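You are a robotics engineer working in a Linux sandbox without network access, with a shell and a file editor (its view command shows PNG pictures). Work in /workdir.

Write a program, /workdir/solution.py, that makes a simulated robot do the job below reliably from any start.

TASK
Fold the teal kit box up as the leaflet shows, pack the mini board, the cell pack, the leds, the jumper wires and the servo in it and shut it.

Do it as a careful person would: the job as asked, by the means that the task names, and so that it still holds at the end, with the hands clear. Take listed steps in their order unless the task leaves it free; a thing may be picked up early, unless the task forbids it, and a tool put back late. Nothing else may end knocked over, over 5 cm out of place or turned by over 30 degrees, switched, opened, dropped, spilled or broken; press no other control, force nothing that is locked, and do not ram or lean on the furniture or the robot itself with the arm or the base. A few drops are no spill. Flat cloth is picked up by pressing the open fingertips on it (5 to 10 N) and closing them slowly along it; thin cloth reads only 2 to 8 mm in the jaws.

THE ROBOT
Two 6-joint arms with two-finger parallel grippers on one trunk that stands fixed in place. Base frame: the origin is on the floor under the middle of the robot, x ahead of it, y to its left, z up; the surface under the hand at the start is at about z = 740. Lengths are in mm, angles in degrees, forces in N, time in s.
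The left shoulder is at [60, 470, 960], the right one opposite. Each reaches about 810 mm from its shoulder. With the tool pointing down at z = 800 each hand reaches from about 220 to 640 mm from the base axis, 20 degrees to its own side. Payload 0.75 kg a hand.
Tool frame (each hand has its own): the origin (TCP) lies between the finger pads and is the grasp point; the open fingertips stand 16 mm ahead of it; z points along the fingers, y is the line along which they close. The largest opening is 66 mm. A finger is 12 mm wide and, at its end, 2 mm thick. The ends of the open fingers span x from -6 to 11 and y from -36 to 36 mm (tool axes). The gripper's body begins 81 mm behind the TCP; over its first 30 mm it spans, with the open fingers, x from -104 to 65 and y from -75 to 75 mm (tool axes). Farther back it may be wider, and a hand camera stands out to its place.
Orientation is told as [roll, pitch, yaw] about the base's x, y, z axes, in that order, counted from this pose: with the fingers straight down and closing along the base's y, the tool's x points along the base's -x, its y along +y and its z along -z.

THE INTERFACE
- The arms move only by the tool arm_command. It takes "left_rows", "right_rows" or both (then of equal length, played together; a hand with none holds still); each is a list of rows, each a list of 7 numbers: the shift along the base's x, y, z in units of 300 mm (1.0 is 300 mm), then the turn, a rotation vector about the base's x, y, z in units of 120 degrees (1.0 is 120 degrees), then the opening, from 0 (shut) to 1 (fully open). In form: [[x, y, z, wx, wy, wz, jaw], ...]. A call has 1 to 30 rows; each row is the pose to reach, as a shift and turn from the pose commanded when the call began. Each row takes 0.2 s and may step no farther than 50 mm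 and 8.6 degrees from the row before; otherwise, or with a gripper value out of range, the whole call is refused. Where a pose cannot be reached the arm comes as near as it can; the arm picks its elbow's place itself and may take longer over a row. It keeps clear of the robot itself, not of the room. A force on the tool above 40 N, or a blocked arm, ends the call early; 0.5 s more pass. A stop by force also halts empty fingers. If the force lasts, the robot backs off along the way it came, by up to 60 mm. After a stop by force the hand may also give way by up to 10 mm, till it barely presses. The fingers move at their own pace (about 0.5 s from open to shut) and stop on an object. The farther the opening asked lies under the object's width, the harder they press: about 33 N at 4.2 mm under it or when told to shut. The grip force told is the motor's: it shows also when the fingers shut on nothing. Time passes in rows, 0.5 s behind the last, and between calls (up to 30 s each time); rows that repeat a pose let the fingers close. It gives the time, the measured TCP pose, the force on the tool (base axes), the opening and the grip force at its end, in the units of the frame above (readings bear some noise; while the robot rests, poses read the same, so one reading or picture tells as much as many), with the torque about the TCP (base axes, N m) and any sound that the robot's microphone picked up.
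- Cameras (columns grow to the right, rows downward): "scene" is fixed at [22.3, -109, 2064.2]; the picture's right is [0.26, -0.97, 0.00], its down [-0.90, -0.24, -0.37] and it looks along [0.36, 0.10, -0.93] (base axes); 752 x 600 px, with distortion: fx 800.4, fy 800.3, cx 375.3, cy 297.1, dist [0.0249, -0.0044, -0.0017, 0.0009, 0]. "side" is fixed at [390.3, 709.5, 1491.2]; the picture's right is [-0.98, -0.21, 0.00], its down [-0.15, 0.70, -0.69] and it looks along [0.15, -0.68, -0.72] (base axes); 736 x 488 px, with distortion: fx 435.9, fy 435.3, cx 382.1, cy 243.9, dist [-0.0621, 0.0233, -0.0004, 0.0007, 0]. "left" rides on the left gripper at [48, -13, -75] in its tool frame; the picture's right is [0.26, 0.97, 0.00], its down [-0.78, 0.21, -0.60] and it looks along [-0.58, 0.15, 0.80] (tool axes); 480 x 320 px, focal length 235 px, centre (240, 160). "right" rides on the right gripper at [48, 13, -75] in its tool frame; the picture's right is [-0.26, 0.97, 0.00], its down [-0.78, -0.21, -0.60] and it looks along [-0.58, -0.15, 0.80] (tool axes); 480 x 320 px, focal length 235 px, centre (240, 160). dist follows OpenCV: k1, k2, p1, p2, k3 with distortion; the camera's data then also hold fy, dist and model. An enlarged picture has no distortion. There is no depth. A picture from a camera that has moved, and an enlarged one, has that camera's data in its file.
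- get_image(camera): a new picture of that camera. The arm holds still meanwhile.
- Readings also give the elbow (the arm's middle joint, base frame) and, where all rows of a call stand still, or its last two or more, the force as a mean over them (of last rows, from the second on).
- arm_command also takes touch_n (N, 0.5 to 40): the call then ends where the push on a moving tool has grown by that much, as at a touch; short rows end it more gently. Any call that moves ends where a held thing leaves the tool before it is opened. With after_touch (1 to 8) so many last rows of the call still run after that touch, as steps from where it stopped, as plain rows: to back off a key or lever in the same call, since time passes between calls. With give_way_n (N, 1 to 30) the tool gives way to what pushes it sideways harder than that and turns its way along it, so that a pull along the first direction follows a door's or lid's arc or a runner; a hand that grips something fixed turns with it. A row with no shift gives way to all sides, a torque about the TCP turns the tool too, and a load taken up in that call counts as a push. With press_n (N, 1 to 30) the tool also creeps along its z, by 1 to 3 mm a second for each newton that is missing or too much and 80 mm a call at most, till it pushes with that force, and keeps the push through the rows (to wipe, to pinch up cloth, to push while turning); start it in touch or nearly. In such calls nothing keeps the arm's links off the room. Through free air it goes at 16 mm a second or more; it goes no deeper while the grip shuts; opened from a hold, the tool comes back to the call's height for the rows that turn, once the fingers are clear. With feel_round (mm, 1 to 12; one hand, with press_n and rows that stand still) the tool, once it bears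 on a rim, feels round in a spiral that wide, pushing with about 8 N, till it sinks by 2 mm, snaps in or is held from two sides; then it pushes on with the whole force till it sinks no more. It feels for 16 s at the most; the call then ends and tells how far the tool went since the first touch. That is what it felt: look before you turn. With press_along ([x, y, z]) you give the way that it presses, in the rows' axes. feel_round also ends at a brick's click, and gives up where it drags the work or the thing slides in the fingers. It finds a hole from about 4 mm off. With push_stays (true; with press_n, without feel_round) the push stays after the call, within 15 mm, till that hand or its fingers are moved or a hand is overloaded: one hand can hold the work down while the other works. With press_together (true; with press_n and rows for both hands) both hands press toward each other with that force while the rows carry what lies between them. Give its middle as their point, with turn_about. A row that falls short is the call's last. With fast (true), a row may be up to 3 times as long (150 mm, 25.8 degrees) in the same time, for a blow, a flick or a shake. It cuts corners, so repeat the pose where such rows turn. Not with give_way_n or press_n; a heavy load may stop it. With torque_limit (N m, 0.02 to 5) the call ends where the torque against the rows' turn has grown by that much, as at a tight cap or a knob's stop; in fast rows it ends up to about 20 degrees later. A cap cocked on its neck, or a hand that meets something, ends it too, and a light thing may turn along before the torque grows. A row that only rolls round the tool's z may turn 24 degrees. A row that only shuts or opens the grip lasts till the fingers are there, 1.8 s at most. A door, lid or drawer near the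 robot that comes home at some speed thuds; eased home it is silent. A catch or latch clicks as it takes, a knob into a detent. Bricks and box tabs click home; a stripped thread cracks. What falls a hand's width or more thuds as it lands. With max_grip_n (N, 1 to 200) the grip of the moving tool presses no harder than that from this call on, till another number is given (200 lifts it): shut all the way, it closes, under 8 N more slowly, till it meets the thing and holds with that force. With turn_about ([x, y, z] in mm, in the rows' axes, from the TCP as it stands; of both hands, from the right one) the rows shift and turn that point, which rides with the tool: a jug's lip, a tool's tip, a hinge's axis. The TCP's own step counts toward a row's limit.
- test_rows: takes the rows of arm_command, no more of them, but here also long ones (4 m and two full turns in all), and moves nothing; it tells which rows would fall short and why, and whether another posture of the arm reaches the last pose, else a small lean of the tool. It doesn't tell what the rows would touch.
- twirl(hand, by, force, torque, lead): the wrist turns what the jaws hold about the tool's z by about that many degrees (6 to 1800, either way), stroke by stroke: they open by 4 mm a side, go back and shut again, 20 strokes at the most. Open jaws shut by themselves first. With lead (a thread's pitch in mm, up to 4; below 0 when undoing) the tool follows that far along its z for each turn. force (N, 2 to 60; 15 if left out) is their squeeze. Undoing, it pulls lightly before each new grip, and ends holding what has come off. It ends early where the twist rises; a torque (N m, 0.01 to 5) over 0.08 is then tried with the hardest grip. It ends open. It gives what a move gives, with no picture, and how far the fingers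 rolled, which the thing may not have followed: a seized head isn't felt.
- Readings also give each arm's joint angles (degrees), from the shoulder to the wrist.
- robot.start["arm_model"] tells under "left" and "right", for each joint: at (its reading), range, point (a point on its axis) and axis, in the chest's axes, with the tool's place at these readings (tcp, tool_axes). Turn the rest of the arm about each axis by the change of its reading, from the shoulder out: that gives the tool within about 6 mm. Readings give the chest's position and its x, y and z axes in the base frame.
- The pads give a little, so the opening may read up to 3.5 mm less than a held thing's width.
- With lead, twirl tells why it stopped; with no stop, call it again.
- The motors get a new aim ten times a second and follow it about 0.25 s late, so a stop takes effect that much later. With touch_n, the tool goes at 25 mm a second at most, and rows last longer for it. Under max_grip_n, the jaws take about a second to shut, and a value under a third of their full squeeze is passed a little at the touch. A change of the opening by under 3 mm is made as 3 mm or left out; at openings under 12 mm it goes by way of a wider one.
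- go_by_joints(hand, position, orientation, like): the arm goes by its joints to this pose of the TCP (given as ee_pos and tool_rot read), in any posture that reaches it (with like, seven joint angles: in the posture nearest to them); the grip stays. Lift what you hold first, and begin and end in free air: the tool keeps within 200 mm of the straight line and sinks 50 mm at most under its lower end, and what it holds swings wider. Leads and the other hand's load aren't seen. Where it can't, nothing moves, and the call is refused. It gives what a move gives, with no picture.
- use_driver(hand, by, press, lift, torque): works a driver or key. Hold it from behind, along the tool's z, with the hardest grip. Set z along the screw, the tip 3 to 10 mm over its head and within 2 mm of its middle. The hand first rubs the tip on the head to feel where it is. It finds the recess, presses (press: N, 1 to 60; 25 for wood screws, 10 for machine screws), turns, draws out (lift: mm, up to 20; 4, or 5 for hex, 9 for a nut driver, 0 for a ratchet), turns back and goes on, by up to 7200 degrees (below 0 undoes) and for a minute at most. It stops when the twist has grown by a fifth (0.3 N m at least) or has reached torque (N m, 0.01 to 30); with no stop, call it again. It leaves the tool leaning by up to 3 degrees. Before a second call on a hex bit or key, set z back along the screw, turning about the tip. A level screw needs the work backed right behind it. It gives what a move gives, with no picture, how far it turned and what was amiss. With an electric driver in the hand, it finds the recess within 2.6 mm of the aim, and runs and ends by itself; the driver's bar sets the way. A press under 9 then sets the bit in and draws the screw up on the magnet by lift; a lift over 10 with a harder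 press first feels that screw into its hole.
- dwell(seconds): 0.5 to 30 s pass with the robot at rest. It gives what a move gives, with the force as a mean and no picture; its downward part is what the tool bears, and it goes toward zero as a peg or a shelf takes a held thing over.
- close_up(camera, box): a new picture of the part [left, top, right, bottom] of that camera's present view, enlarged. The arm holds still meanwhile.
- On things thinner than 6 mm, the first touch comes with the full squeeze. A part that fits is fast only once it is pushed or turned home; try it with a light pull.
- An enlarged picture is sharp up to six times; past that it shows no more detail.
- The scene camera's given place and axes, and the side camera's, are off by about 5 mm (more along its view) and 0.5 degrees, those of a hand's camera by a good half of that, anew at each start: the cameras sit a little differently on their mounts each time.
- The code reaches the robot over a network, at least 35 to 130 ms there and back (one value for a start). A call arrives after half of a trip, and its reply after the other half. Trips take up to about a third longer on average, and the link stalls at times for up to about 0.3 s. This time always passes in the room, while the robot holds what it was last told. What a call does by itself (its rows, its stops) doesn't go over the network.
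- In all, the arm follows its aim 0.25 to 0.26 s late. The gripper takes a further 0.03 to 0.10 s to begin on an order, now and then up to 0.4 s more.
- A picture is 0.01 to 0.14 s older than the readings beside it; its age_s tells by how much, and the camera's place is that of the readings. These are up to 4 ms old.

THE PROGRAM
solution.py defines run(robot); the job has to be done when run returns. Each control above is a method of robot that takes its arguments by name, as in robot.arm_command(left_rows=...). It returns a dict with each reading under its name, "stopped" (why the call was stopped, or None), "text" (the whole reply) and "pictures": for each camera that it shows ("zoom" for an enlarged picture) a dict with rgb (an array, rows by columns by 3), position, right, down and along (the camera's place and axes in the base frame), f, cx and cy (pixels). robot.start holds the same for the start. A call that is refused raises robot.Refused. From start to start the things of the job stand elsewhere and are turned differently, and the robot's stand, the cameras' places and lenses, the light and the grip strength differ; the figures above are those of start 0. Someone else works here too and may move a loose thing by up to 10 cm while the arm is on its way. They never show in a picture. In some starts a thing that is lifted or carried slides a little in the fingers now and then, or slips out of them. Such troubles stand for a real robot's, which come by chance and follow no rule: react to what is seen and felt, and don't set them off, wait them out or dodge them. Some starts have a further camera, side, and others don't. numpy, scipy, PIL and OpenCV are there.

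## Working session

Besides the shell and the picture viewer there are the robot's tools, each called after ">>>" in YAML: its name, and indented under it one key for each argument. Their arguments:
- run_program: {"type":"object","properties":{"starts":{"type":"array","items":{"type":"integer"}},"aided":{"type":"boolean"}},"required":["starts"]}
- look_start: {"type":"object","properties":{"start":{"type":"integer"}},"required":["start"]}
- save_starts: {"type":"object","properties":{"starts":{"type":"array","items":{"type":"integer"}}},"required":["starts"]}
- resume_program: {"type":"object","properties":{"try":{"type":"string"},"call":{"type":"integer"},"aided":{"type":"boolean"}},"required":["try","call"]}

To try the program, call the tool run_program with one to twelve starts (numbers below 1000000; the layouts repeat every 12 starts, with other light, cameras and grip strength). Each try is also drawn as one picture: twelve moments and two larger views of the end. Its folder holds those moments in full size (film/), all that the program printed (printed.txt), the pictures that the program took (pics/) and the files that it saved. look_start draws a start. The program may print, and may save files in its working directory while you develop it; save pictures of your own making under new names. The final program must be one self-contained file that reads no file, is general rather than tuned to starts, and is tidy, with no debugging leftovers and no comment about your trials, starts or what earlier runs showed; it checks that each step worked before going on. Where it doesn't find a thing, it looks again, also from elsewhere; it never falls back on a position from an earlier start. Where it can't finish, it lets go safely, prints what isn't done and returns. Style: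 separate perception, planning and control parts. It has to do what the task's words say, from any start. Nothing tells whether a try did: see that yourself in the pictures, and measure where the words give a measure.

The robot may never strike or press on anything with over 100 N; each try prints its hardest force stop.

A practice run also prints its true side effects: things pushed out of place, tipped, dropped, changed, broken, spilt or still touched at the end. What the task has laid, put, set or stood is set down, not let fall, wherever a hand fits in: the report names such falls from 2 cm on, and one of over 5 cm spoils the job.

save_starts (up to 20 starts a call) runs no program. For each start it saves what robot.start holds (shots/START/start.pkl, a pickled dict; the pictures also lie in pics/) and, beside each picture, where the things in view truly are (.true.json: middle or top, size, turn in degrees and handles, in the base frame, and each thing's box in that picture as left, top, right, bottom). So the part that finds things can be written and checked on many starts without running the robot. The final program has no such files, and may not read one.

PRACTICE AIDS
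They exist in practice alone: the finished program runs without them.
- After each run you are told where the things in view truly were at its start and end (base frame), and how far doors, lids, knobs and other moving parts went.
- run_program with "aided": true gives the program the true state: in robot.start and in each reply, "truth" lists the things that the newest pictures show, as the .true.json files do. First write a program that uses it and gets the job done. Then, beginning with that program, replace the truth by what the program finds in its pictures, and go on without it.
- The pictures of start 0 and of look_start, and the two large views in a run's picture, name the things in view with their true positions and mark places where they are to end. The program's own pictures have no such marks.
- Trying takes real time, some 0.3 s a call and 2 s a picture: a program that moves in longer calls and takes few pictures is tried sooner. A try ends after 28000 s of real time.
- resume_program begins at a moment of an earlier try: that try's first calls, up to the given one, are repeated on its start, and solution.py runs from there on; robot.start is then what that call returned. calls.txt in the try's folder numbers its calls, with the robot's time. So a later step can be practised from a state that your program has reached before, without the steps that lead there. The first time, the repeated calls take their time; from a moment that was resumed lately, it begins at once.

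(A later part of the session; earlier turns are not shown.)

```bash
cd /workdir; cat src/d_plan.py src/e_control.py
```

```text
# ======================================================================== planning

# Where the box has to lie for each part of the work, so that both arms reach it: x, y, turn.
TRAY_STATIONS = {"near wall": (425, 15, 0), "far wall": (385, 12, 3), "front": (385, 10, 1)}
LID_STATIONS = {"near wing": (395, -135, 0), "lid": (395, -135, 0)}
# Where a finger takes up a flap that may lie by the table's edge: u, v.
FOOTHOLDS = {"near wall": (-149.5, -58), "near wing": (-136.8, 218)}
# The closing direction, in the box's frame, that turns each hand's camera away from the work.
ACROSS = {"left": 0, "right": 180}
# What the wings and the tuck leave free of the box's floor: u from, u to, v from, v to.
FLOOR_ROOM = np.array([-83, 83, -65, 76.5])


def lean(frame, u, v, closing):
    """Tool axes with the hand leaning so many degrees toward +u and +v, closing along an azimuth."""
    return tool_axes(-frame.dir(np.tan(np.radians(u)), np.tan(np.radians(v)), 1),
                     frame.dir(cos(closing), sin(closing), 0))


def low_corner(R):
    """How far the lowest corner of a fingertip lies under its middle."""
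    return 5 * abs(R[2, 0]) + 2 * abs(R[2, 1])


def least_lean(arm, axes, points, start=0, spare=10):
    """The first of axes(start), axes(start + 2), ... with which the arm reaches all the points."""
    for angle in range(start, 60, 2):
        if all(arm.can_reach(p, axes(angle), spare) for p in points):
            return axes(angle)
    raise Trouble(f"the {arm.name} hand cannot reach {np.round(points[0])}")


def hand_points(tip, R, jaw):
    """Points on the outside of the fingers and of the gripper's body."""
    points = []
    for back in np.arange(0, 91, 6.0):
        wide = min(back / 62, 1)
        points += itertools.product(np.linspace(-5 - 17 * wide, 5 + 22 * wide, 5),
                                    np.array([-1, 1]) * (jaw / 2 + 2 + min(0.4 * back, 23)), [-back])
    for x0, x1, y, back in ((-20, 20, 73, 90), (40, 60, 22, 82), (-112, -20, 25, 105)):
        points += itertools.product(np.arange(x0, x1 + 1, 10), np.arange(-y, y + 1, 10), [-back, -back - 30])
    return tip + np.array(points) @ R.T


def height_map(table, box, packets):
    """How high things stand on each cell of the table."""
    grid = np.where(table.tall, 250, np.where(table.other, 20, 0)).astype(np.float32)
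    for points in [*box.hulls().values(), *(p.points() for p in packets)]:
        grid = np.maximum(grid, Plan.covered([points]) * (points[:, 2].max() - TABLE))
    return grid


def is_clear(heights, tip, R, jaw):
    """Whether the hand touches nothing at this pose and on its way there from behind."""
    points = hand_points(tip, R, jaw)
    points = np.vstack([points - back * R[:, 2] for back in (0, 20, 40)])
    return (points[:, 2] - TABLE - Plan.read(heights, points)).min() > 0.5


def swept(box, path):
    """The cells that the box passes over on its way through these frames."""
    frames = [a.toward(b, share) for a, b in zip(path, path[1:]) for share in np.linspace(0, 1, 12)]
    return Plan.covered(h for frame in frames for h in box.put(frame).hulls().values())


def has_foothold(table, frame, station):
    """Whether the finger that takes up the flap comes down well on the table or well off it."""
    if station not in FOOTHOLDS:
        return True
    edge = frame.at(*FOOTHOLDS[station], 0)
    return Plan.read(table.inside, edge) > 18 or Plan.read(table.outside, edge) > 6


def plan_stations(table, box, offset):
    """The stations, shifted as far as the table's edge and other things on the table require."""
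    def place(stations, right):
        placed = {}
        for name, (x, y, yaw) in stations.items():
            frames = [Frame(*(offset + [x + dx, y - right]), yaw) for dx in sorted(range(-10, 40, 2), key=abs)]
            placed[name] = max(frames, key=lambda f: all(has_foothold(table, f.moved(d, 0), name) for d in (-5, 5)))
        return placed

    room = Plan.distance(table.other)
    options = [place(TRAY_STATIONS, right) for right in range(0, 61, 4)]
    return max(options, key=lambda s: min(room[swept(box, list(s.values()))].min(), 11)) | place(LID_STATIONS, 0)


def plan_drag(table, box, goal):
    """Frames through which to drag the box to a goal: at once, or first back from things beside the lid."""
    crowding = np.maximum(0, 12 - Plan.distance(table.other)) ** 2
    paths = [[goal]] + [[box.moved(0, -back), goal] for back in (20, 40, 60, 80)]
    paths += [[Frame(box.origin[0], goal.origin[1], box.yaw), goal]]
    costs = [crowding[swept(box, [box] + path)].sum() + 20 * n for n, path in enumerate(paths)]
    return paths[int(np.argmin(costs))]


def work_zone(box, path, stations, station):
    """The cells that the box and the fingers will need on a path to a station, and from there on."""
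    def patch(frame, u, v0, v1):
        return frame.at(np.array(list(itertools.product((-u, u), (v0, v1), [0]))))

    patches = [patch(stations[name], 98, -88, 300) for name in LID_STATIONS]
    if station in TRAY_STATIONS:
        path = path + [stations["far wall"], stations["front"]]
        patches += [patch(stations["front"], 200, -150, 300), patch(stations["front"], 25, -235, 0)]
    return Plan.distance(swept(box, [box, *path]) | Plan.covered(patches)) < 12


class Grasp:
    """How to take a packet: the tool's axes, the fingertips' place, the width between them and the opening."""

    def __init__(self, tip, R, width, jaw):
        self.tip, self.R, self.width, self.jaw = tip, R, width, jaw

    def carried(self, start, goal, level):
        """The same grasp once the packet has gone from one frame to another, at a height over the table."""
        return Grasp(goal.at(start.local(self.tip)) + level * Z, goal.R @ start.R.T @ self.R, self.width,
                     self.width + 7)


def grasps(arm, packet, heights, level=0.0):
    """The grasps that the arm reaches and has room for, the most upright first."""
    found = []
    for axis, flip in itertools.product((1, 0), (1, -1)):
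        closing, width = flip * packet.R[:, axis], packet.size[axis]
        for tilt in sorted(range(-60, 61, 6), key=abs) if width < 56 else []:
            R = turn(closing * tilt) @ tool_axes(-Z, closing)
            tip = packet.origin + (level + max(5, packet.size[2] - 14) + low_corner(R)) * Z + 4 * R[:, 2] * [1, 1, 0]
            if arm.can_reach(tip, R) and arm.can_reach(tip + 30 * Z, R):
                jaws = [j for j in (min(OPENING, width + 24), width + 12) if is_clear(heights, tip, R, j)]
                if jaws:
                    cost = abs(tilt) + 9 * (axis == 0) + 5 * (jaws[0] < width + 14)
                    found.append((cost, Grasp(tip, R, width, jaws[0])))
                    break
    return [grasp for _, grasp in sorted(found, key=lambda f: f[0])]


def free_spots(arm, packet, table, heights, zone):
    """Frames on the table, well within reach and outside the zone, where the packet would have room."""
    room = np.minimum(Plan.distance(heights > 0), Plan.distance(zone) + 16)
    room = np.minimum(np.minimum(room, table.inside + 10), Plan.distance(table.tall) - 50)
    places = Plan.POINTS[::2, ::2].reshape(-1, 3)
    reach = np.linalg.norm((places - arm.model.chain.shoulder)[:, :2], axis=1)
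    places = places[(reach > 290) & (reach < 555) & (places[:, 0] > 285) & (Plan.read(room, places) > 20)]
    found = []
    for yaw in (90, 0):
        footprint = packet.put(Frame(0, 0, yaw)).footprint() - TABLE * Z
        least = Plan.read(room, places[:, None] + footprint).min(1)
        cost = np.linalg.norm(places - packet.origin, axis=1) - 10 * np.minimum(least, 24)
        found += [(c, Frame(*p[:2], yaw)) for c, p in zip(cost[least > 17], places[least > 17])]
    return [(frame, 0.0) for _, frame in sorted(found, key=lambda f: f[0])[:200:5]]


def slots(box, packet, heights):
    """Places in the box (frame, height): the packet's own slot, else the lowest and nearest with room."""
    slot, found = PACKETS[packet.name].slot, []
    for du, dv in itertools.product(range(-99, 100, 3), range(-75, 76, 3)):
        frame = box.moved(*(slot + [du, dv]), 90)
        if is_stowed(box, packet.put(frame), 3):
            level = Plan.read(heights, packet.put(frame).footprint(1)).max()
            found.append((level * 20 + np.hypot(du, dv), frame, level))
    return [(frame, level) for _, frame, level in sorted(found, key=lambda f: f[0])[:400]
            if level + packet.size[2] < WALL_TOP - 10]


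def is_stowed(box, packet, margin=0.0):
    """Whether the packet lies in the box, clear of where the wings and the tuck come down."""
    u, v, _ = box.local(packet.points()).T
    return ((np.array([u.min(), u.max(), v.min(), v.max()]) - FLOOR_ROOM) * [1, -1, 1, -1] >= margin).all()


def plan_transfer(arm, packet, level, goals, heights):
    """A grasp, the same grasp at a goal, and that goal: the first one (frame, height) that works. Else None."""
    takes = grasps(arm, packet, heights, level)
    for (frame, goal_level), take, half_turn in itertools.product(goals, takes, (0, 180)):
        goal = frame.moved(0, 0, half_turn)
        put = take.carried(packet, goal, goal_level - level)
        if (abs(wrap(goal.yaw - packet.yaw)) < 135 and arm.can_reach(put.tip, put.R)
                and is_clear(heights, put.tip + 2 * Z, put.R, put.jaw - 4)
                and arm.can_follow([Aim(take.tip + 30 * Z, take.R, 0, 0), Aim(put.tip + 75 * Z, put.R)])):
            return take, put, goal
    return None


def carrying_path(take, put, heights):
    """Way points from one grasp to above another that keep the packet low, but clear of all on the way."""
    shares = np.linspace(0, 1, 3 + int(np.linalg.norm(put.tip - take.tip) / 30))
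    path = [Aim(take.tip, take.R, 0, 0).toward(Aim(put.tip, put.R, 0, 0), share) for share in shares]
    under = cv2.dilate(np.minimum(heights, WALL_TOP), cv2.getStructuringElement(cv2.MORPH_ELLIPSE, (41, 41)))
    for aim in path:
        aim.tip[2] = TABLE + 22 + Plan.read(under, aim.tip)
    return path

# ======================================================================== control

DEAD_BAND = np.array([0.29, 0.68, 0.47, 0.2, 0.15, 0.3])      # joint friction, degrees
STIFFNESS = np.array([85, 200, 180, 45, 150, 10.0])           # N m per radian
SAG = np.array([[0, 0, 0], [1.0, 0.3, 0.5], [0, 0.3, 0.9], [0, 0, 0], [0, 0, 0], [0, 0, 0]])
ROW_TIME = 0.2
PARKING = {"left": np.array([300, 560, 1000.0]), "right": np.array([300, -540, 1000.0])}


class Aim:
    """A way point: fingertips' middle, tool axes, opening (mm) and the force to exert (N).

    What is left out stays as it was.
    """

    def __init__(self, tip=None, R=None, jaw=None, force=None):
        self.tip = None if tip is None else np.asarray(tip, float)
        self.R = R
        self.jaw = jaw
        self.force = None if force is None else np.zeros(3) + force

    def after(self, last):
        return Aim(*(getattr(last, k) if getattr(self, k) is None else getattr(self, k)
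                     for k in ("tip", "R", "jaw", "force")))

    def toward(self, other, share):
        return Aim(self.tip + share * (other.tip - self.tip),
                   turn(share * rotvec(other.R @ self.R.T)) @ self.R,
                   self.jaw + share * (other.jaw - self.jaw),
                   self.force + share * (other.force - self.force))


class Arm:
    """One arm: its latest readings, what is wanted of it and what it was last told."""

    def __init__(self, name, reading):
        self.name = name
        self.model = ArmModel(name)
        self.read(reading)
        self.drag = np.zeros(6)
        self.told = self.model.chain.forward(self.q)
        self.aim = Aim(jaw=OPENING, force=0)
        self.adopt()

    def read(self, reading):
        self.q = np.delete(reading[self.name + "_joint angles"], 2)
        self.width = reading[self.name + "_width"]
        self.force = np.array(reading[self.name + "_ft_force"])
        self.read_pose = np.array(reading[self.name + "_ee_pos"]), from_rpy(reading[self.name + "_tool_rot"])

    @property
    def tip(self):
        return self.model.tip(self.q)[0]

    @property
    def R(self):
        return self.model.tip(self.q)[1]

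    def adopt(self):
        """Take the place where the hand has got to as the one wanted."""
        self.aim = Aim(self.tip, self.R).after(self.aim)
        self.wanted = self.q.copy()

    def can_reach(self, tip, R, spare=8.0):
        q, left = self.model.joints(tip, R)
        return left > spare and joint_margin(q) > 4 and abs(q[4]) > 6

    def can_follow(self, aims):
        """Whether the arm can go straight through these way points without turning its wrist over."""
        last, q = aims[0], self.model.joints(aims[0].tip, aims[0].R)[0]
        for aim in aims[1:]:
            aim = aim.after(last)
            for share in np.linspace(0.1, 1, 10):
                step = last.toward(aim, share)
                new, spare = self.model.joints(step.tip, step.R, q)
                if spare < 3 or joint_margin(new) < 3 or abs(new[4]) < 8 or np.abs(new - q).max() > 40:
                    return False
                q = new
            last = aim
        return np.abs(q - self.model.joints(last.tip, last.R)[0]).max() < 1

    def setpoint(self, q, drag, force):
        """The pose to command so that the soft joints come to q, moving against friction."""
        J, levers = self.model.chain.statics(q)
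        lead = DEAD_BAND * drag - SAG @ levers + np.degrees(J.T @ force / STIFFNESS)
        return self.model.chain.forward(q + lead)

    def rows(self, aims):
        """For each aim: the pose to command, the aim itself, its joints and their direction of travel."""
        rows, q, drag = [], self.wanted, self.drag
        for aim in aims:
            new, spare = self.model.joints(aim.tip, aim.R, q)
            if spare < 1 or joint_margin(new) < 1:
                raise Trouble(f"the {self.name} hand cannot reach {np.round(aim.tip)}")
            drag, q = np.clip(drag + (new - q) / 0.1, -1, 1), new
            rows.append((self.setpoint(q, drag, aim.force), aim, q, drag))
        return rows


class Rig:
    """The robot's controls, in true coordinates."""

    def __init__(self, robot):
        self.robot = robot
        self.arms = {h: Arm(h, robot.start) for h in HANDS}
        self.left, self.right = self.arms["left"], self.arms["right"]
        self.clicks = 0

    def call(self, control, **arguments):
        try:
            reply = getattr(self.robot, control)(**arguments)
        except self.robot.Refused as refusal:
            raise Trouble(f"{control} was refused: {refusal}") from None
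        if "left_ee_pos" in reply:
            for arm in self.arms.values():
                arm.read(reply)
        self.clicks += str(reply.get("heard")).count("click")
        return reply

    def bulk(self):
        """Balls (middle, radius) that hold both arms."""
        balls = []
        for arm in self.arms.values():
            elbow, wrist, R, _ = arm.model.chain.links(arm.q)
            for a, b in ((arm.model.chain.shoulder, elbow), (elbow, wrist)):
                balls += [(a + (b - a) * share, 85) for share in np.linspace(0, 1, 6)]
            balls += [(arm.tip - back * R[:, 2], radius) for back, radius in ((30, 70), (120, 140))]
        return balls

    def hand_view(self, hand):
        """A picture by a hand's camera, with the joints and the camera's given mount."""
        arm = self.arms[hand]
        view = View(self.call("get_image", camera=hand)["pictures"][hand])
        p, R = arm.read_pose
        mount = (view.place - p) @ R, R.T @ view.axes
        view.place, view.axes = arm.model.camera(arm.q, mount)
        return view, arm.q.copy(), mount

    def _halted(self, hands):
        """After a stop, the commanded pose is the one from which the arm sags to where it is."""
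        for arm in (self.arms[h] for h in hands):
            arm.told = arm.setpoint(arm.q, np.zeros(6), np.zeros(3))
            arm.aim = Aim(force=0).after(arm.aim)
            arm.adopt()

    def jump(self, hand, tip, R):
        """Go by the joints through free air; this also makes the commanded pose known."""
        arm = self.arms[hand]
        q, _ = arm.model.joints(tip, R)
        pose = arm.model.chain.forward(q)
        reply = self.call("go_by_joints", hand=hand, position=pose[0].tolist(), orientation=to_rpy(pose[1]).tolist(),
                          like=np.insert(q, 2, 0).tolist())
        if reply["stopped"]:
            self._halted([hand])
            raise Trouble(reply["stopped"])
        arm.told, arm.drag, arm.aim = pose, np.zeros(6), Aim(force=0).after(arm.aim)
        arm.adopt()

    def move(self, speed=130.0, spin=35.0, hold=0, **paths):
        """Lead one or both hands through way points, given as left=... and right=..., in step."""
        paths = {h: p if isinstance(p, list) else [p] for h, p in paths.items()}
        fine = {h: [] for h in paths}
        last = {h: self.arms[h].aim for h in paths}
        for i in range(max(map(len, paths.values()))):
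            goal = {h: p[min(i, len(p) - 1)].after(last[h]) for h, p in paths.items()}
            need = max(max(np.linalg.norm(goal[h].tip - last[h].tip) / speed,
                           np.linalg.norm(rotvec(goal[h].R @ last[h].R.T)) / spin,
                           np.linalg.norm(goal[h].force - last[h].force) / 20) for h in paths)
            n = max(1, int(np.ceil(need / ROW_TIME - 1e-6)))
            for h in paths:
                fine[h] += [last[h].toward(goal[h], k / n) for k in range(1, n + 1)]
            last = goal
        rows = {h: self.arms[h].rows(fine[h] + fine[h][-1:] * hold) for h in paths}
        while any(rows.values()):
            rows = self._within_limits(rows)
            done = self._send({h: r[:30] for h, r in rows.items()})
            rows = {h: r[done:] for h, r in rows.items()}

    def _within_limits(self, rows):
        """Split rows that step farther than the interface allows."""
        out = {h: [] for h in rows}
        before = {h: self.arms[h].told for h in rows}
        for step in zip(*rows.values()):
            shifts = {h: (r[0][0] - before[h][0], rotvec(r[0][1] @ before[h][1].T)) for h, r in zip(rows, step)}
            n = 1 + int(max(max(np.linalg.norm(d) / 47, np.linalg.norm(w) / 8.3) for d, w in shifts.values()))
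            for h, row in zip(rows, step):
                (p, R), (d, w) = before[h], shifts[h]
                out[h] += [((p + d * k / n, turn(w * k / n) @ R),) + row[1:] for k in range(1, n + 1)]
                before[h] = row[0]
        return out

    def _send(self, rows):
        """Play rows; gives how many of them were done."""
        arguments = {}
        for h, part in rows.items():
            p0, R0 = self.arms[h].told
            arguments[h + "_rows"] = [
                np.r_[(p - p0) / 300, rotvec(R @ R0.T) / 120, np.clip(aim.jaw / OPENING, 0, 1)].tolist()
                for (p, R), aim, _, _ in part]
        reply = self.call("arm_command", **arguments)
        stopped = reply["stopped"] or ""
        row = re.search(r"row (\d+)", stopped)
        done = min(int(row[1]) if row else 30, len(next(iter(rows.values()))))
        for h, part in rows.items():
            arm = self.arms[h]
            arm.told, arm.aim, arm.wanted, arm.drag = part[done - 1]
        if "left the tool" in stopped:       # also comes when a fold gives way between the fingers
            for arm in (self.arms[h] for h in rows):
                arm.told = arm.setpoint(arm.q, np.zeros(6), np.zeros(3))
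            return max(done - 1, 1)
        if stopped or "out of reach" in reply["text"]:
            self._halted(rows)
            raise Trouble(stopped or "a pose was out of reach")
        return done

    def within_reach(self, hand, tip, R):
        """The nearest point toward the shoulder that the hand can get to."""
        arm = self.arms[hand]
        for _ in range(30):
            if arm.model.joints(tip, R)[1] > 8:
                break
            tip = tip + 8 * unit((arm.model.chain.shoulder - tip + HAND_LENGTH * R[:, 2]) * [1, 1, 0])
        return tip

    def rise(self, hand, height):
        """Stop pushing and go up to at least this height over the table."""
        arm = self.arms[hand]
        if arm.aim.force.any():
            arm.adopt()
            self.move(**{hand: Aim(force=0)})
        if arm.aim.tip[2] < TABLE + height - 5:
            self.move(**{hand: Aim(self.within_reach(hand, np.r_[arm.aim.tip[:2], TABLE + height], arm.aim.R))})

    def back_off(self, hand, distance):
        """Stop pushing and draw the fingers back along themselves."""
        arm = self.arms[hand]
        arm.adopt()
        self.move(**{hand: [Aim(force=0), Aim(arm.tip - distance * arm.R[:, 2])]})

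    def travel(self, hand, tip, R, jaw, height):
        """Go up to a height, across, and down to a pose."""
        arm = self.arms[hand]
        self.rise(hand, height)
        over = Aim(self.within_reach(hand, np.r_[tip[:2], max(tip[2], TABLE + height)], R), R, jaw)
        if not arm.can_follow([arm.aim, over]):
            self.rise(hand, 170)
            self.jump(hand, self.within_reach(hand, np.r_[tip[:2], max(over.tip[2], TABLE + 190)], R), R)
        self.move(speed=200, spin=40, **{hand: [over, Aim(tip)]})

    def park(self, *hands):
        """Take hands up and aside, out of the scene camera's way."""
        for hand in hands:
            if np.linalg.norm(self.arms[hand].tip - PARKING[hand]) > 40:
                self.rise(hand, 170)
                self.jump(hand, PARKING[hand], DOWN)
```

```bash
cd /workdir; cat src/f_fold.py
```

```text
# ======================================================================== folding

PUSHES = ((9.5, 11), (8, 9.5))      # newtons on a flap's edge, in a first and in a second attempt


class Folder:
    """The hand movements that fold and shut the box. One hand holds it down while the other works."""

    def __init__(self, rig, eyes):
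        self.rig, self.eyes = rig, eyes

    @property
    def box(self):
        return self.eyes.box

    def expect(self, folds):
        self.eyes.box = self.box.folded(folds)

    def press(self, hand, u, v, tilt, force, height, level=0.0, look=True):
        """Set the shut fingertips on the card and press. tilt: the lean toward u and v, and the closing azimuth."""
        to_u, to_v, closing = tilt
        R = least_lean(self.rig.arms[hand], lambda a: lean(self.box, to_u, to_v + np.copysign(a, to_v), closing),
                       [self.box.at(u, v, level), self.box.at(u, v, level + 20)])
        self.rig.travel(hand, self.rig.within_reach(hand, self.box.at(u, v, height), R), R, 0, height)
        if look:
            self.eyes.see_unmoved()
        spot = self.box.at(u, v, level + low_corner(R))
        self.rig.move(**{hand: Aim(spot + 14 * Z)})
        self.rig.move(speed=30, **{hand: [Aim(spot + 1.5 * Z), Aim(force=-force * Z)]})

    def hold(self, *where, **how):
        """Press the box down, and make sure that it has stayed in its place."""
        self.press(*where, **how)
        self.eyes.see_unmoved()

    def work(self, hand, aims, speed=90, weight=16):
        """Move one hand, while the other, which holds the box, takes up its push."""
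        aims = [Aim(force=0).after(aim) if aim.force is None else aim for aim in aims]
        counter = [Aim(force=aim.force * [-0.7, -0.7, 0] - weight * Z) for aim in aims]
        self.rig.move(speed=speed, **{hand: aims, OTHER[hand]: counter})

    def profile(self, v, z, tilt, jaw, push=0.0, lift=0.0, finger=1, forward=0.0):
        """An aim in the box's middle plane, for the finger on the +v (1) or the -v (-1) side.

        The hand leans toward +v by tilt, and exerts push along +v and lift upward.
        """
        R = lean(self.box, forward, tilt, 90)
        return Aim(self.box.at(0, v, z) - finger * R[:, 1] * jaw / 2, R, jaw, self.box.dir(0, push, lift))

    # ---------------------------------------------------------------- moving the box

    def touch(self, hand):
        """Press lightly on the hand's own end of the blank; gives the joints and the fingertips' true height."""
        box, arm = self.box, self.rig.arms[hand]
        if hand == "left":
            self.press(hand, 0, 200, (-6, 12, 90), 7, 100)
        else:       # in the middle of a flat panel, since a fingertip sticks in a crease
            v = next((v for v, bent in ((-174, max(box["front wall"], box["wall top"])), (-111, box["front wall"]))
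                      if bent < 12 and box.at(0, v, 0)[0] > 290), 0)
            self.press(hand, 0, v, (-6, -18, 45 if v else 0), 7, 100)
        return arm.q.copy(), TABLE + CARD + low_corner(arm.R) + 0.5

    def drag(self, path):
        """Slide the blank through some frames under the fingertips of both hands."""
        rig = self.rig
        for hand in HANDS:
            self.touch(hand)
        self.eyes.see_unmoved()
        for frame in path + path[-1:] * 2:
            if self.box.is_near(frame, 4, 1.5):
                continue
            goals = {h: frame.at(self.box.local(arm.tip)) for h, arm in rig.arms.items()}
            for arm in rig.arms.values():
                arm.adopt()
            rig.move(speed=60, **{h: [Aim(force=unit(goals[h] - arm.tip + 1e-6) * 4.5 - 7 * Z), Aim(goals[h])]
                                  for h, arm in rig.arms.items()})
            for _ in range(2):
                short = {h: (goals[h] - arm.tip) * [1, 1, 0] for h, arm in rig.arms.items()}
                if max(map(np.linalg.norm, short.values())) > 2:
                    rig.move(speed=60, **{h: Aim(arm.aim.tip + 1.2 * short[h]) for h, arm in rig.arms.items()})
            self.eyes.box = self.box.put(frame)
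            self.eyes.look()
        for arm in rig.arms.values():
            arm.adopt()
        rig.move(**{h: [Aim(force=0), Aim(arm.tip + 90 * Z)] for h, arm in rig.arms.items()})

    def tow(self, path):
        """Slide the finished tray through some frames by its front wall."""
        rig, arm = self.rig, self.rig.right
        grip = np.array([0, -78, 44])
        R = least_lean(arm, lambda a: lean(self.box, -a, 0, 90), [f.at(grip) for f in [self.box] + path], 6, 20)
        rig.travel("right", self.box.at(grip) - 50 * R[:, 2], R, 40, 110)
        self.eyes.see_unmoved()
        start = self.box
        rig.move(speed=60, hold=3, right=[Aim(start.at(grip)), Aim(jaw=0, force=-Z)])
        rig.move(speed=60, hold=2, right=[Aim(f.at(grip), f.R @ start.R.T @ R) for f in path])
        self.eyes.box = start.put(path[-1])
        rig.move(hold=2, right=Aim(jaw=36, force=0))
        rig.back_off("right", 50)

    # ---------------------------------------------------------------- flaps

    def lift_edge(self, hand, edge, inward, width, R, push, peak, stiffness):
        """Raise a flap that lies flat: one fingertip pushes on its edge and takes it up by friction.

        The flap then keeps a slant, so that a finger gets under it. Gives whether the finger kept its hold.
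        """
        rig, arm = self.rig, self.rig.arms[hand]
        to_middle = R[:, 1] * np.sign(R[:, 1] @ inward) * OPENING / 2 + low_corner(R) * Z
        outside, down = edge - 7 * inward + to_middle, Z
        rig.travel(hand, outside + 10 * Z, R, OPENING, 80)
        rig.move(speed=30, **{hand: Aim(outside - Z, force=-2 * Z)})
        if Plan.read(self.eyes.table.inside, edge) < 8 or (arm.tip - outside)[2] < -4:      # over the table's edge
            down, level = 0 * Z, outside[2] - 3
            rig.move(speed=30, **{hand: Aim(outside - 3 * Z, force=0)})
        else:
            level = arm.tip[2] - 1.5
        rig.move(speed=30, **{hand: Aim(np.r_[outside[:2], level] + 7 * inward, force=5 * inward - down)})
        arm.adopt()
        rig.move(**{hand: Aim(force=push * inward - down), OTHER[hand]: Aim(force=-0.7 * push * inward - 18 * Z)})
        start, path = arm.tip, []
        for a in np.linspace(0, peak, 11)[1:]:
            along, normal = inward * cos(a) - Z * sin(a), inward * sin(a) + Z * cos(a)
            path.append(Aim(start + width * (inward - along), force=push * along + min(a, 20) * stiffness * normal))
        rig.move(**{hand: path})
        held = (arm.tip - arm.aim.tip) @ inward < 12
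        height = max(20, 0.8 * (arm.tip - to_middle - edge)[2])
        rig.move(**{hand: [Aim(arm.aim.tip - 8 * inward, force=0), Aim(edge - 5 * inward + height * Z + to_middle)],
                    OTHER[hand]: Aim(force=-14 * Z)})
        return held

    def fold_over(self, hand, hinge, inward, width, R, top, forces):
        """Take a slanting flap over to the angle top, far past upright, since it springs back by half."""
        rig, arm = self.rig, self.rig.arms[hand]
        y, lift = R[:, 1] * np.sign(R[:, 1] @ inward), low_corner(R) * Z

        def aim(a, force):
            inset, jaw = np.interp(a, [16, 90, 120], [13, 15, 10]), np.interp(a, [50, 100, 140], [66, 40, 30])
            if a <= 90:
                point = hinge - inward * (1.5 + width * cos(a)) + Z * (width * sin(a) - inset)
                push = inward + 0.3 * cos(a) * Z
            else:
                push = inward * sin(a) + Z * cos(a)
                point = hinge + (width - inset) * (Z * sin(a) - inward * cos(a)) - 1.5 * push
            return Aim(point + y * jaw / 2 + lift, jaw=jaw, force=force * push)

        def felt():
            p = arm.tip - y * arm.aim.jaw / 2 - lift - hinge
            return np.degrees(np.arctan2(p[2], -p @ inward) + np.arcsin(1.5 / np.hypot(p[2], p @ inward)))

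        outside = hinge - inward * (width + 6) + y * OPENING / 2 + lift
        rig.move(**{hand: [Aim(outside + 28 * Z, R), Aim(outside), Aim(outside + 6 * inward, force=3 * inward)]})
        self.work(hand, [aim(a, max(3.5, 0.044 * a + 0.8)) for a in np.linspace(16, 138, 14)], 130, 14)
        angle, before = 138, 0
        with contextlib.suppress(Trouble):      # a stop by force means that the flap lies on the card
            for force in forces:
                if felt() > top - 6 or top - 12 < felt() < before + 1 or np.linalg.norm(arm.force) > 33:
                    break
                angle, before = min(max(felt(), 128) + 10, top), felt()
                self.work(hand, [aim(angle, force)], 130, 14)
        self.work(hand, [aim(a, max(0, (a - 90) * 0.1)) for a in np.linspace(angle - 10, 80, 8)], 130, 14)
        rig.rise(hand, 85)

    def fold_wall(self, s, attempt):
        """Fold up a side wall: s is -1 for the near one and 1 for the far one."""
        hand, name = "left" if s > 0 else "right", f"{SIDE[s]} wall"
        arm, holder, outward = self.rig.arms[hand], OTHER[hand], 5 if s > 0 else 11

        def axes(more):
            return lambda a: lean(self.box, (outward + more) * s, a * s, ACROSS[hand])

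        flat = self.box[name] < 25
        if flat:
            self.hold(holder, -32 * s, 46 * s, (0, -32 * s, -90 * s), 18, 85)
            box = self.box
            R = least_lean(arm, axes(0), [box.at(124 * s, 58 * s, 0), box.at(112 * s, 58 * s, 35)])
            for push in PUSHES[attempt % 2]:
                if self.lift_edge(hand, box.at(149.5 * s, 58 * s, 0), box.dir(-s, 0, 0), 58, R, push, 40, 0.27):
                    break
            self.expect({name: 16, **{f"{SIDE[s]} {end} ear": 0 for end in END.values()}})
        self.hold(holder, -50 * s, -32 * s, (-6 * s, -22 * s, ACROSS[hand]), 16, 30 if flat else 85, look=not flat)
        box = self.box
        R = least_lean(arm, axes(2), [box.at(u * s, 45 * s, z) for u, z in ((124, 0), (124, 40), (40, 45))], 16)
        if not flat:
            self.rig.travel(hand, box.at(124 * s, 45 * s, 75), R, OPENING, 100)
        self.fold_over(hand, box.at(WALL_U * s, 45 * s, 1.5), box.dir(-s, 0, 0), 58, R, 165 + 2 * min(attempt, 2),
                       (11, 14, 17, 20, 23, 26))
        self.expect({name: 87, **{f"{SIDE[s]} {end} ear": -38 for end in END.values()}})

    def fold_wing(self, s, attempt):
        """Fold up a wing of the lid with the left hand."""
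        name, arm, outward = f"{SIDE[s]} wing", self.rig.left, 6 if s > 0 else 9

        def axes(more):
            return lambda a: lean(self.box, (outward + more) * s, a, 180)

        self.hold("right", -45 * s, 206, (0, -35, 180 + 90 * s), 18, 85)
        box = self.box
        if box[name] < 25:
            R = least_lean(arm, axes(0), [box.at(112 * s, 218, 0), box.at(100 * s, 218, 35)])
            for push in PUSHES[attempt % 2]:
                if self.lift_edge("left", box.at(136.8 * s, 218, 0), box.dir(-s, 0, 0), FLAP_WIDTH, R, push, 44, 0.27):
                    break
        R = least_lean(arm, axes(2), [box.at(u * s, 218, z) for u, z in ((112, 0), (112, 40), (40, 45))], 16, 6)
        if box[name] >= 25:
            self.rig.travel("left", box.at(112 * s, 245, 65), R, OPENING, 100)
        self.fold_over("left", box.at(LID_U * s, 245, 1.5), box.dir(-s, 0, 0), FLAP_WIDTH, R, 175 + 2 * min(attempt, 2),
                       (6, 7, 8, 10, 12, 15))
        self.expect({name: 88})

    def fold_ear(self, s, f):
        """Turn an ear in: s tells the side, f the end (-1 front, 1 back)."""
        hand, name = "left" if f > 0 else "right", f"{SIDE[s]} {END[f]} ear"
        rig, arm = self.rig, self.rig.arms[hand]
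        self.hold(OTHER[hand], 0, -40 * f, (0, -24 * f, ACROSS[hand]), 16, 100)
        box, slant = self.box, cos(self.box[f"{SIDE[s]} wall"])
        extremes = ((110, 125, 10), (110, 125, 70), (20, 55, 10), (95, 40, 28), (90, 45, 70))
        R = least_lean(arm, lambda a: lean(box, 0, a * f, ACROSS[hand]),
                       [box.at(s * u, f * v, z) for u, v, z in extremes], 20)
        y = R[:, 1] * np.sign(R[:, 1] @ box.dir(s, 0, 0))

        def aim(a, radius, z, gap, jaw, finger, force=0.0):
            """The outer (1) or inner (-1) finger, a gap behind the ear that stands at the angle a."""
            along, normal = box.dir(-s * sin(a), f * cos(a), 0), box.dir(-s * cos(a), -f * sin(a), 0)
            point = box.at(s * (WALL_U + z * slant), f * EAR_V, z) + radius * along - gap * normal
            return Aim(point - finger * y * (jaw / 2 + 1), R, jaw, force * normal)

        above = aim(42, 42, 28, 16, OPENING, -1).tip - 42 * R[:, 2]
        if box[name] < 35:
            rig.travel(hand, aim(0, 34, 12, 52, OPENING, 1).tip, R, OPENING, 70)
            rig.move(speed=80, **{hand: [
                *(aim(a, 46, 12, np.interp(a, [0, 90], [0, 8]), np.interp(a, [60, 100], [66, 20]), 1, 2 + 0.012 * a)
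                  for a in range(-30, 106, 15)),
                *(aim(a, 46, 12, 10, 20, 1) for a in (90, 70, 50)),
                Aim(aim(50, 46, 12, 14, 20, 1).tip - 58 * R[:, 2]), Aim(above, jaw=OPENING)]})
        else:
            rig.travel(hand, above, R, OPENING, 80)
        rig.move(speed=80, **{hand: [Aim(above + 42 * R[:, 2])] + [aim(a, 42, 28, 9, OPENING, -1, 0.06 * (a - 56))
                                                                   for a in range(60, 121, 15)]})

        def beside_wall(gap, dv=0, dz=0):
            return box.at(s * (WALL_U + 28 * slant - gap), f * (EAR_V - 34 + dv), 28 + dz)

        rig.move(speed=40, hold=2, **{hand: [Aim(beside_wall(10), jaw=44, force=0), Aim(beside_wall(4), jaw=12)]})
        rig.move(speed=80, **{hand: [Aim(beside_wall(16), jaw=56), Aim(beside_wall(16, 20, 46)),
                                     Aim(beside_wall(12, 70, 50))]})
        self.expect({name: 88})

    # ---------------------------------------------------------------- the front wall

    def front(self, v, z, tilt, jaw, push=0.0, lift=0.0):
        """An aim for the right hand's outer finger at the front wall; the hand leans outward by tilt."""
        return self.profile(v, z, -tilt, jaw, push, lift, -1, -14 * np.clip(1 - tilt / 35, 0, 1))

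    def crease_wall_top(self, attempt):
        """Bend the inner wall up on the wall's top, while the front wall is held flat."""
        self.hold("left", 0, -103, (0, 38, 180), 16, 130)
        box = self.box
        for push in PUSHES[attempt % 2]:
            if self.lift_edge("right", box.at(0, -INNER_END, 0), box.dir(0, 1, 0), 60, lean(box, 0, -12, 90),
                              push - 0.5, 58, 0.2):
                break
        path = [(-222, 40, 35, 0), (-212, 4.5, 35, 0), (-196, 4.5, 35, 0, 3)]
        path += [(-142 - 47 * cos(a) - 2 * sin(a), 4 + 47 * sin(a) - 2 * cos(a), 35, 0, 3 * sin(a), 3 * cos(a))
                 for a in range(15, 131, 15)]
        self.work("right", [self.front(*p) for p in path + [(-150, 70, 35, 0), (-195, 85, 45, 0)]])
        self.rig.back_off("left", 70)
        self.expect({"wall top": 50})

    def square_walls(self, sides, attempt):
        """Nudge side walls upright, so that the inner wall goes down between them."""
        self.hold("left", 0, 42, (0, 24, 180), 16, 100)
        box = self.box
        R = lean(box, -10, -20, 180)
        for s in sides:
            def beside(gap, dv=0, dz=0):
                return box.at(s * (WALL_U - OPENING / 2 + gap), -35 + dv, 44 + dz)

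            wide = 14 + WALL_WIDTH * cos(box[f"{SIDE[s]} wall"])
            self.rig.travel("right", beside(wide, -10, 45), R, OPENING, 100)
            self.rig.move(right=Aim(beside(wide)))
            self.rig.move(speed=40, right=Aim(beside(-2), force=box.dir(-(2 + min(attempt, 2)) * s, 0, 0)))
            self.rig.move(right=[Aim(beside(14), force=0), Aim(beside(14, -10, 56))])
            self.expect({f"{SIDE[s]} wall": 88})

    def fold_front(self):
        """Raise the front wall and roll the inner wall over the ears, down to its slots."""
        def on_wall(a, radius):
            return -WALL_V - radius * cos(a) - 2.5 * sin(a), 1.5 + radius * sin(a) - 2.5 * cos(a)

        def astride(inner, outer, *force):
            dv, dz = np.subtract(inner, outer)
            return self.front(*outer, np.degrees(np.arctan2(dz, dv)), np.hypot(dv, dz), *force)

        self.hold("left", 0, 42, (0, 24, 180), 16, 100)
        self.rig.clicks = 0
        start = self.front(-205, 50, 55, 66)
        self.rig.travel("right", start.tip, start.R, OPENING, 130)
        path = [(-185, 14, 55, 66), (-165, 6, 55, 66), (-138, 6, 55, 66, 3)]
        path += [(*on_wall(a, 57), 55, 66, 3, 2 * cos(a)) for a in (10, 20, 30)]
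        path += [(*on_wall(a, 55), 94 - a, 66, 4 * sin(a), 2 * cos(a)) for a in (45, 60, 75, 88)]
        path += [(*on_wall(75, 57), 12, 66), (-112, 112, 12, 66), (-165, 125, 30, 30)]
        self.work("right", [self.front(*p) for p in path])
        self.expect({"front wall": 45, "wall top": 50})
        self.work("right", [astride((-150, 130), (-180, 105)), astride((-150, 90), (-180, 62)),
                            astride((-123, 87), (-160, 52), 2)])
        for step in (((-93, 93), (-133, 53), 2, -1), ((-69, 91), (-109, 51), 2, -1), ((-46, 83), (-84, 42), 4, -1),
                     ((-38, 66), (-82, 40), 4, -3), ((-37, 52), (-82, 36), 3, -4), ((-41, 38), (-82, 30), 2, -4),
                     ((-52, 24), (-82, 22), 2, -3)):
            self.work("right", [astride(*step)])
        self.expect({"front wall": 90, "wall top": 90, "inner wall": 90})
        self.seat_tabs()

    def seat_tabs(self):
        """Work the inner wall home until both its tabs have clicked into their slots."""
        rig = self.rig
        for places in ((0,), (0,), (-45, 45)):
            if not self.pinch_inner_wall():
                self.pinch_inner_wall()
            self.work("right", [self.front(-88, 22, 0, 24), self.front(-88, 85, 0, 24)])
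            for u in places:        # with the fingertips' ends across the wall's top, which they press level
                over, top = self.box.at(u, -78, 85), self.box.at(u, -78, WALL_TOP)
                rig.move(speed=60, hold=2, right=[Aim(over, lean(self.box, -12, 0, 0), 0), Aim(top + 2 * Z),
                                                  Aim(top, force=-16 * Z)])
                rig.move(right=[Aim(force=0), Aim(over)])
            if rig.clicks >= 2:
                return
            self.work("right", [self.front(-88, 85, 0, 56), self.front(-88, 21, 0, 56)])
        self.work("right", [self.front(-88, 85, 0, 56)])

    def pinch_inner_wall(self):
        """Pinch the inner wall against the front wall, rolling the hand to lift its tabs; whether it lies close."""
        for pinch in ([(-80, 21, -5, 26, 4)] * 2, [(-79, 21, -5, 12, 4), (-79, 21, -5, 7, 4)],
                      [(-79, 21, 0, 7, 6)], [(-79, 21, 5, 7, 8)], [(-79, 21, 8, 7, 8)],
                      [(-81, 22, 3, 5, 4), (-81, 22, -2, 5, 4)], [(-86, 22, 0, 22), (-86, 19, 0, 22)],
                      [(-81, 19, 0, 6)] * 3):
            self.work("right", [self.front(*p) for p in pinch])
        return self.rig.right.width < 10.5

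    def secure_front(self):
        """Work once more on a front wall that stands, but whose tabs were not heard to click."""
        self.hold("left", 0, 42, (0, 24, 180), 16, 100)
        start = self.front(-90, 30, 0, 56)
        self.rig.travel("right", start.tip, start.R, start.jaw, 110)
        self.seat_tabs()

    # ---------------------------------------------------------------- the lid

    def crease_tuck(self, attempt):
        self.hold("right", 0, 215, (0, -35, 270), 16, 90)
        box = self.box
        for push in PUSHES[attempt % 2]:
            if self.lift_edge("left", box.at(0, TUCK_V + FLAP_WIDTH, 0), box.dir(0, -1, 0), FLAP_WIDTH,
                              lean(box, 0, 12, 90), push, 50, 0.27):
                break
        path = [(362, 40, 35, 0), (352, 4.5, 35, 0), (337, 4.5, 35, 0, -3)]
        path += [(TUCK_V + 38 * cos(a) + 3.5 * sin(a), 1.5 + 38 * sin(a) - 2 * cos(a), 35, 0, -4 * sin(a), 4 * cos(a))
                 for a in range(15, 106, 15)]
        self.work("left", [self.profile(*p) for p in path + [(315, 45, 35, 0), (360, 60, 45, 0)]])
        self.rig.back_off("right", 70)
        self.expect({"tuck": 50})

    def fold_back_wall(self):
        """Take the back wall upright by the lid; it then springs part of the way back."""
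        def on_lid(a, radius):
            return WALL_V + radius * cos(a) + 2.5 * sin(a), 1.5 + radius * sin(a) - 2.5 * cos(a)

        self.hold("right", 0, 0, (0, -24, 0), 16, 110)
        start = self.profile(355, 50, 55, 66)
        self.rig.travel("left", start.tip, start.R, OPENING, 130)
        path = [(335, 9, 55, 66), (304, 9, 55, 66), *((*on_lid(a, 219), 55, 66, 0, 1) for a in (6, 12, 20, 32)),
                (*on_lid(18, 225), 55, 66), (310, 6.5, 55, 66), (275, 6.5, 55, 66),
                *((*on_lid(a, 192), 55, 66, -1, 1) for a in (10, 20, 30, 42, 55)),
                *((*on_lid(a, 197), 48, 66, -1) for a in (68, 80, 98)), (*on_lid(75, 197), 50, 66),
                *((*on_lid(a, radius), 55, 66) for a, radius in ((55, 195), (35, 200), (30, 290)))]
        self.work("left", [self.profile(*p) for p in path])
        self.expect({"back wall": 31, "lid": 0})

    def shut_lid(self):
        """Bring the lid over with the left hand, guide the tuck in with the right, and press the lid home."""
        rig = self.rig

        def on_lid(back, lid, radius, gap=2.0):
            """A point (v, z) behind the lid, with the back wall and the lid at these folds."""
            a = back + lid
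            return np.array([WALL_V + WALL_WIDTH * cos(back) + radius * cos(a) + gap * sin(a),
                             1.5 + WALL_WIDTH * sin(back) + radius * sin(a) - gap * cos(a)])

        def behind(point, tilt, *force):
            """The shut fingers at a point, leaning no more than keeps the gripper off the table."""
            steepest = np.degrees(np.arccos(max((22 - point[1]) / 116, -1))) - 39
            return self.profile(*point, min(tilt, steepest), 0, *force)

        def straddle(lid, weight):
            """One finger on the lid, the other behind the back wall, so that the box cannot slide away."""
            point = on_lid(90, lid, 55)
            return self.profile(*point, np.degrees(np.arccos((85 - point[0]) / 65)), 65, -1, -weight, -1)

        def at_tuck(lid, slope, radius, force):
            along, normal = np.array([-sin(slope), cos(slope)]), np.array([-cos(slope), -sin(slope)])
            point = on_lid(90, lid, LID_LENGTH, 0) + radius * along - 2 * normal
            return Aim(self.box.at(0, *point), force=self.box.dir(0, *(force * normal)))

        self.hold("right", 0, -82, (0, -40, 0), 14, 110, level=WALL_TOP - 4)      # across the crease, not along it
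        box = self.box
        back, lid = box["back wall"], box["lid"]
        if lid < 20:
            first = np.maximum(on_lid(back, lid, 125, 30), [0, 25])
            path = [behind(first + [85, 0], 70), behind(first, 70)]
            path += [behind(on_lid(a, lid, 130), np.interp(a, [40, 85], [70, 47]), -1)
                     for a in np.linspace(back, 90, 7)]
            path += [behind(on_lid(90, 5, 100, 3.5), 45, -1), behind(on_lid(90, 15, 70, 3.5), 45, -2),
                     self.profile(*on_lid(90, 35, 55), 42, 30, -3, -1, -1)]
        else:
            path = [behind(on_lid(back, lid, 30, 60), 45)]
            path += [behind(on_lid(a, min(lid, 45), 30), 45, -3) for a in np.linspace(back, 90, 4)]
        rig.travel("left", path[0].tip, path[0].R, 0, 220)
        rig.move(speed=90, left=path[1:] + [self.profile(*on_lid(90, 48, 55), 40, 64, -3, -3, -1)])
        self.expect({"back wall": 90, "lid": 48})
        rig.right.adopt()
        rig.move(right=[Aim(force=0), Aim(box.at(0, -105, 88)), Aim(box.at(0, -135, 135)),
                        Aim(R=lean(box, 0, -40, 90))])
        rig.move(speed=60, left=straddle(62, 3))
        rig.move(speed=60, hold=1, right=[at_tuck(62, slope, 38, force)
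                                          for slope, force in ((105, 0), (130, 2), (150, 4), (168, 5))])
        for lid, slope, radius in ((66, 174, 37), (70, 178, 36), (75, 179, 33)):
            rig.move(speed=40, left=straddle(lid, 3), right=at_tuck(lid, slope, radius, 5))
        rig.move(right=[Aim(box.at(0, -100, 85), force=0), Aim(box.at(0, -110, 130))])
        rig.move(speed=40, left=straddle(82, 4))
        rig.move(right=[Aim(box.at(0, -55, 120)), Aim(box.at(0, -55, 85))])
        rig.move(speed=30, hold=1, left=straddle(90, 2), right=[Aim(box.at(0, -60, 63)), Aim(force=-8 * Z)])
        rig.back_off("right", 60)
        rig.back_off("left", 70)
        self.expect({"back wall": 89, "lid": 92, "tuck": 87})
```

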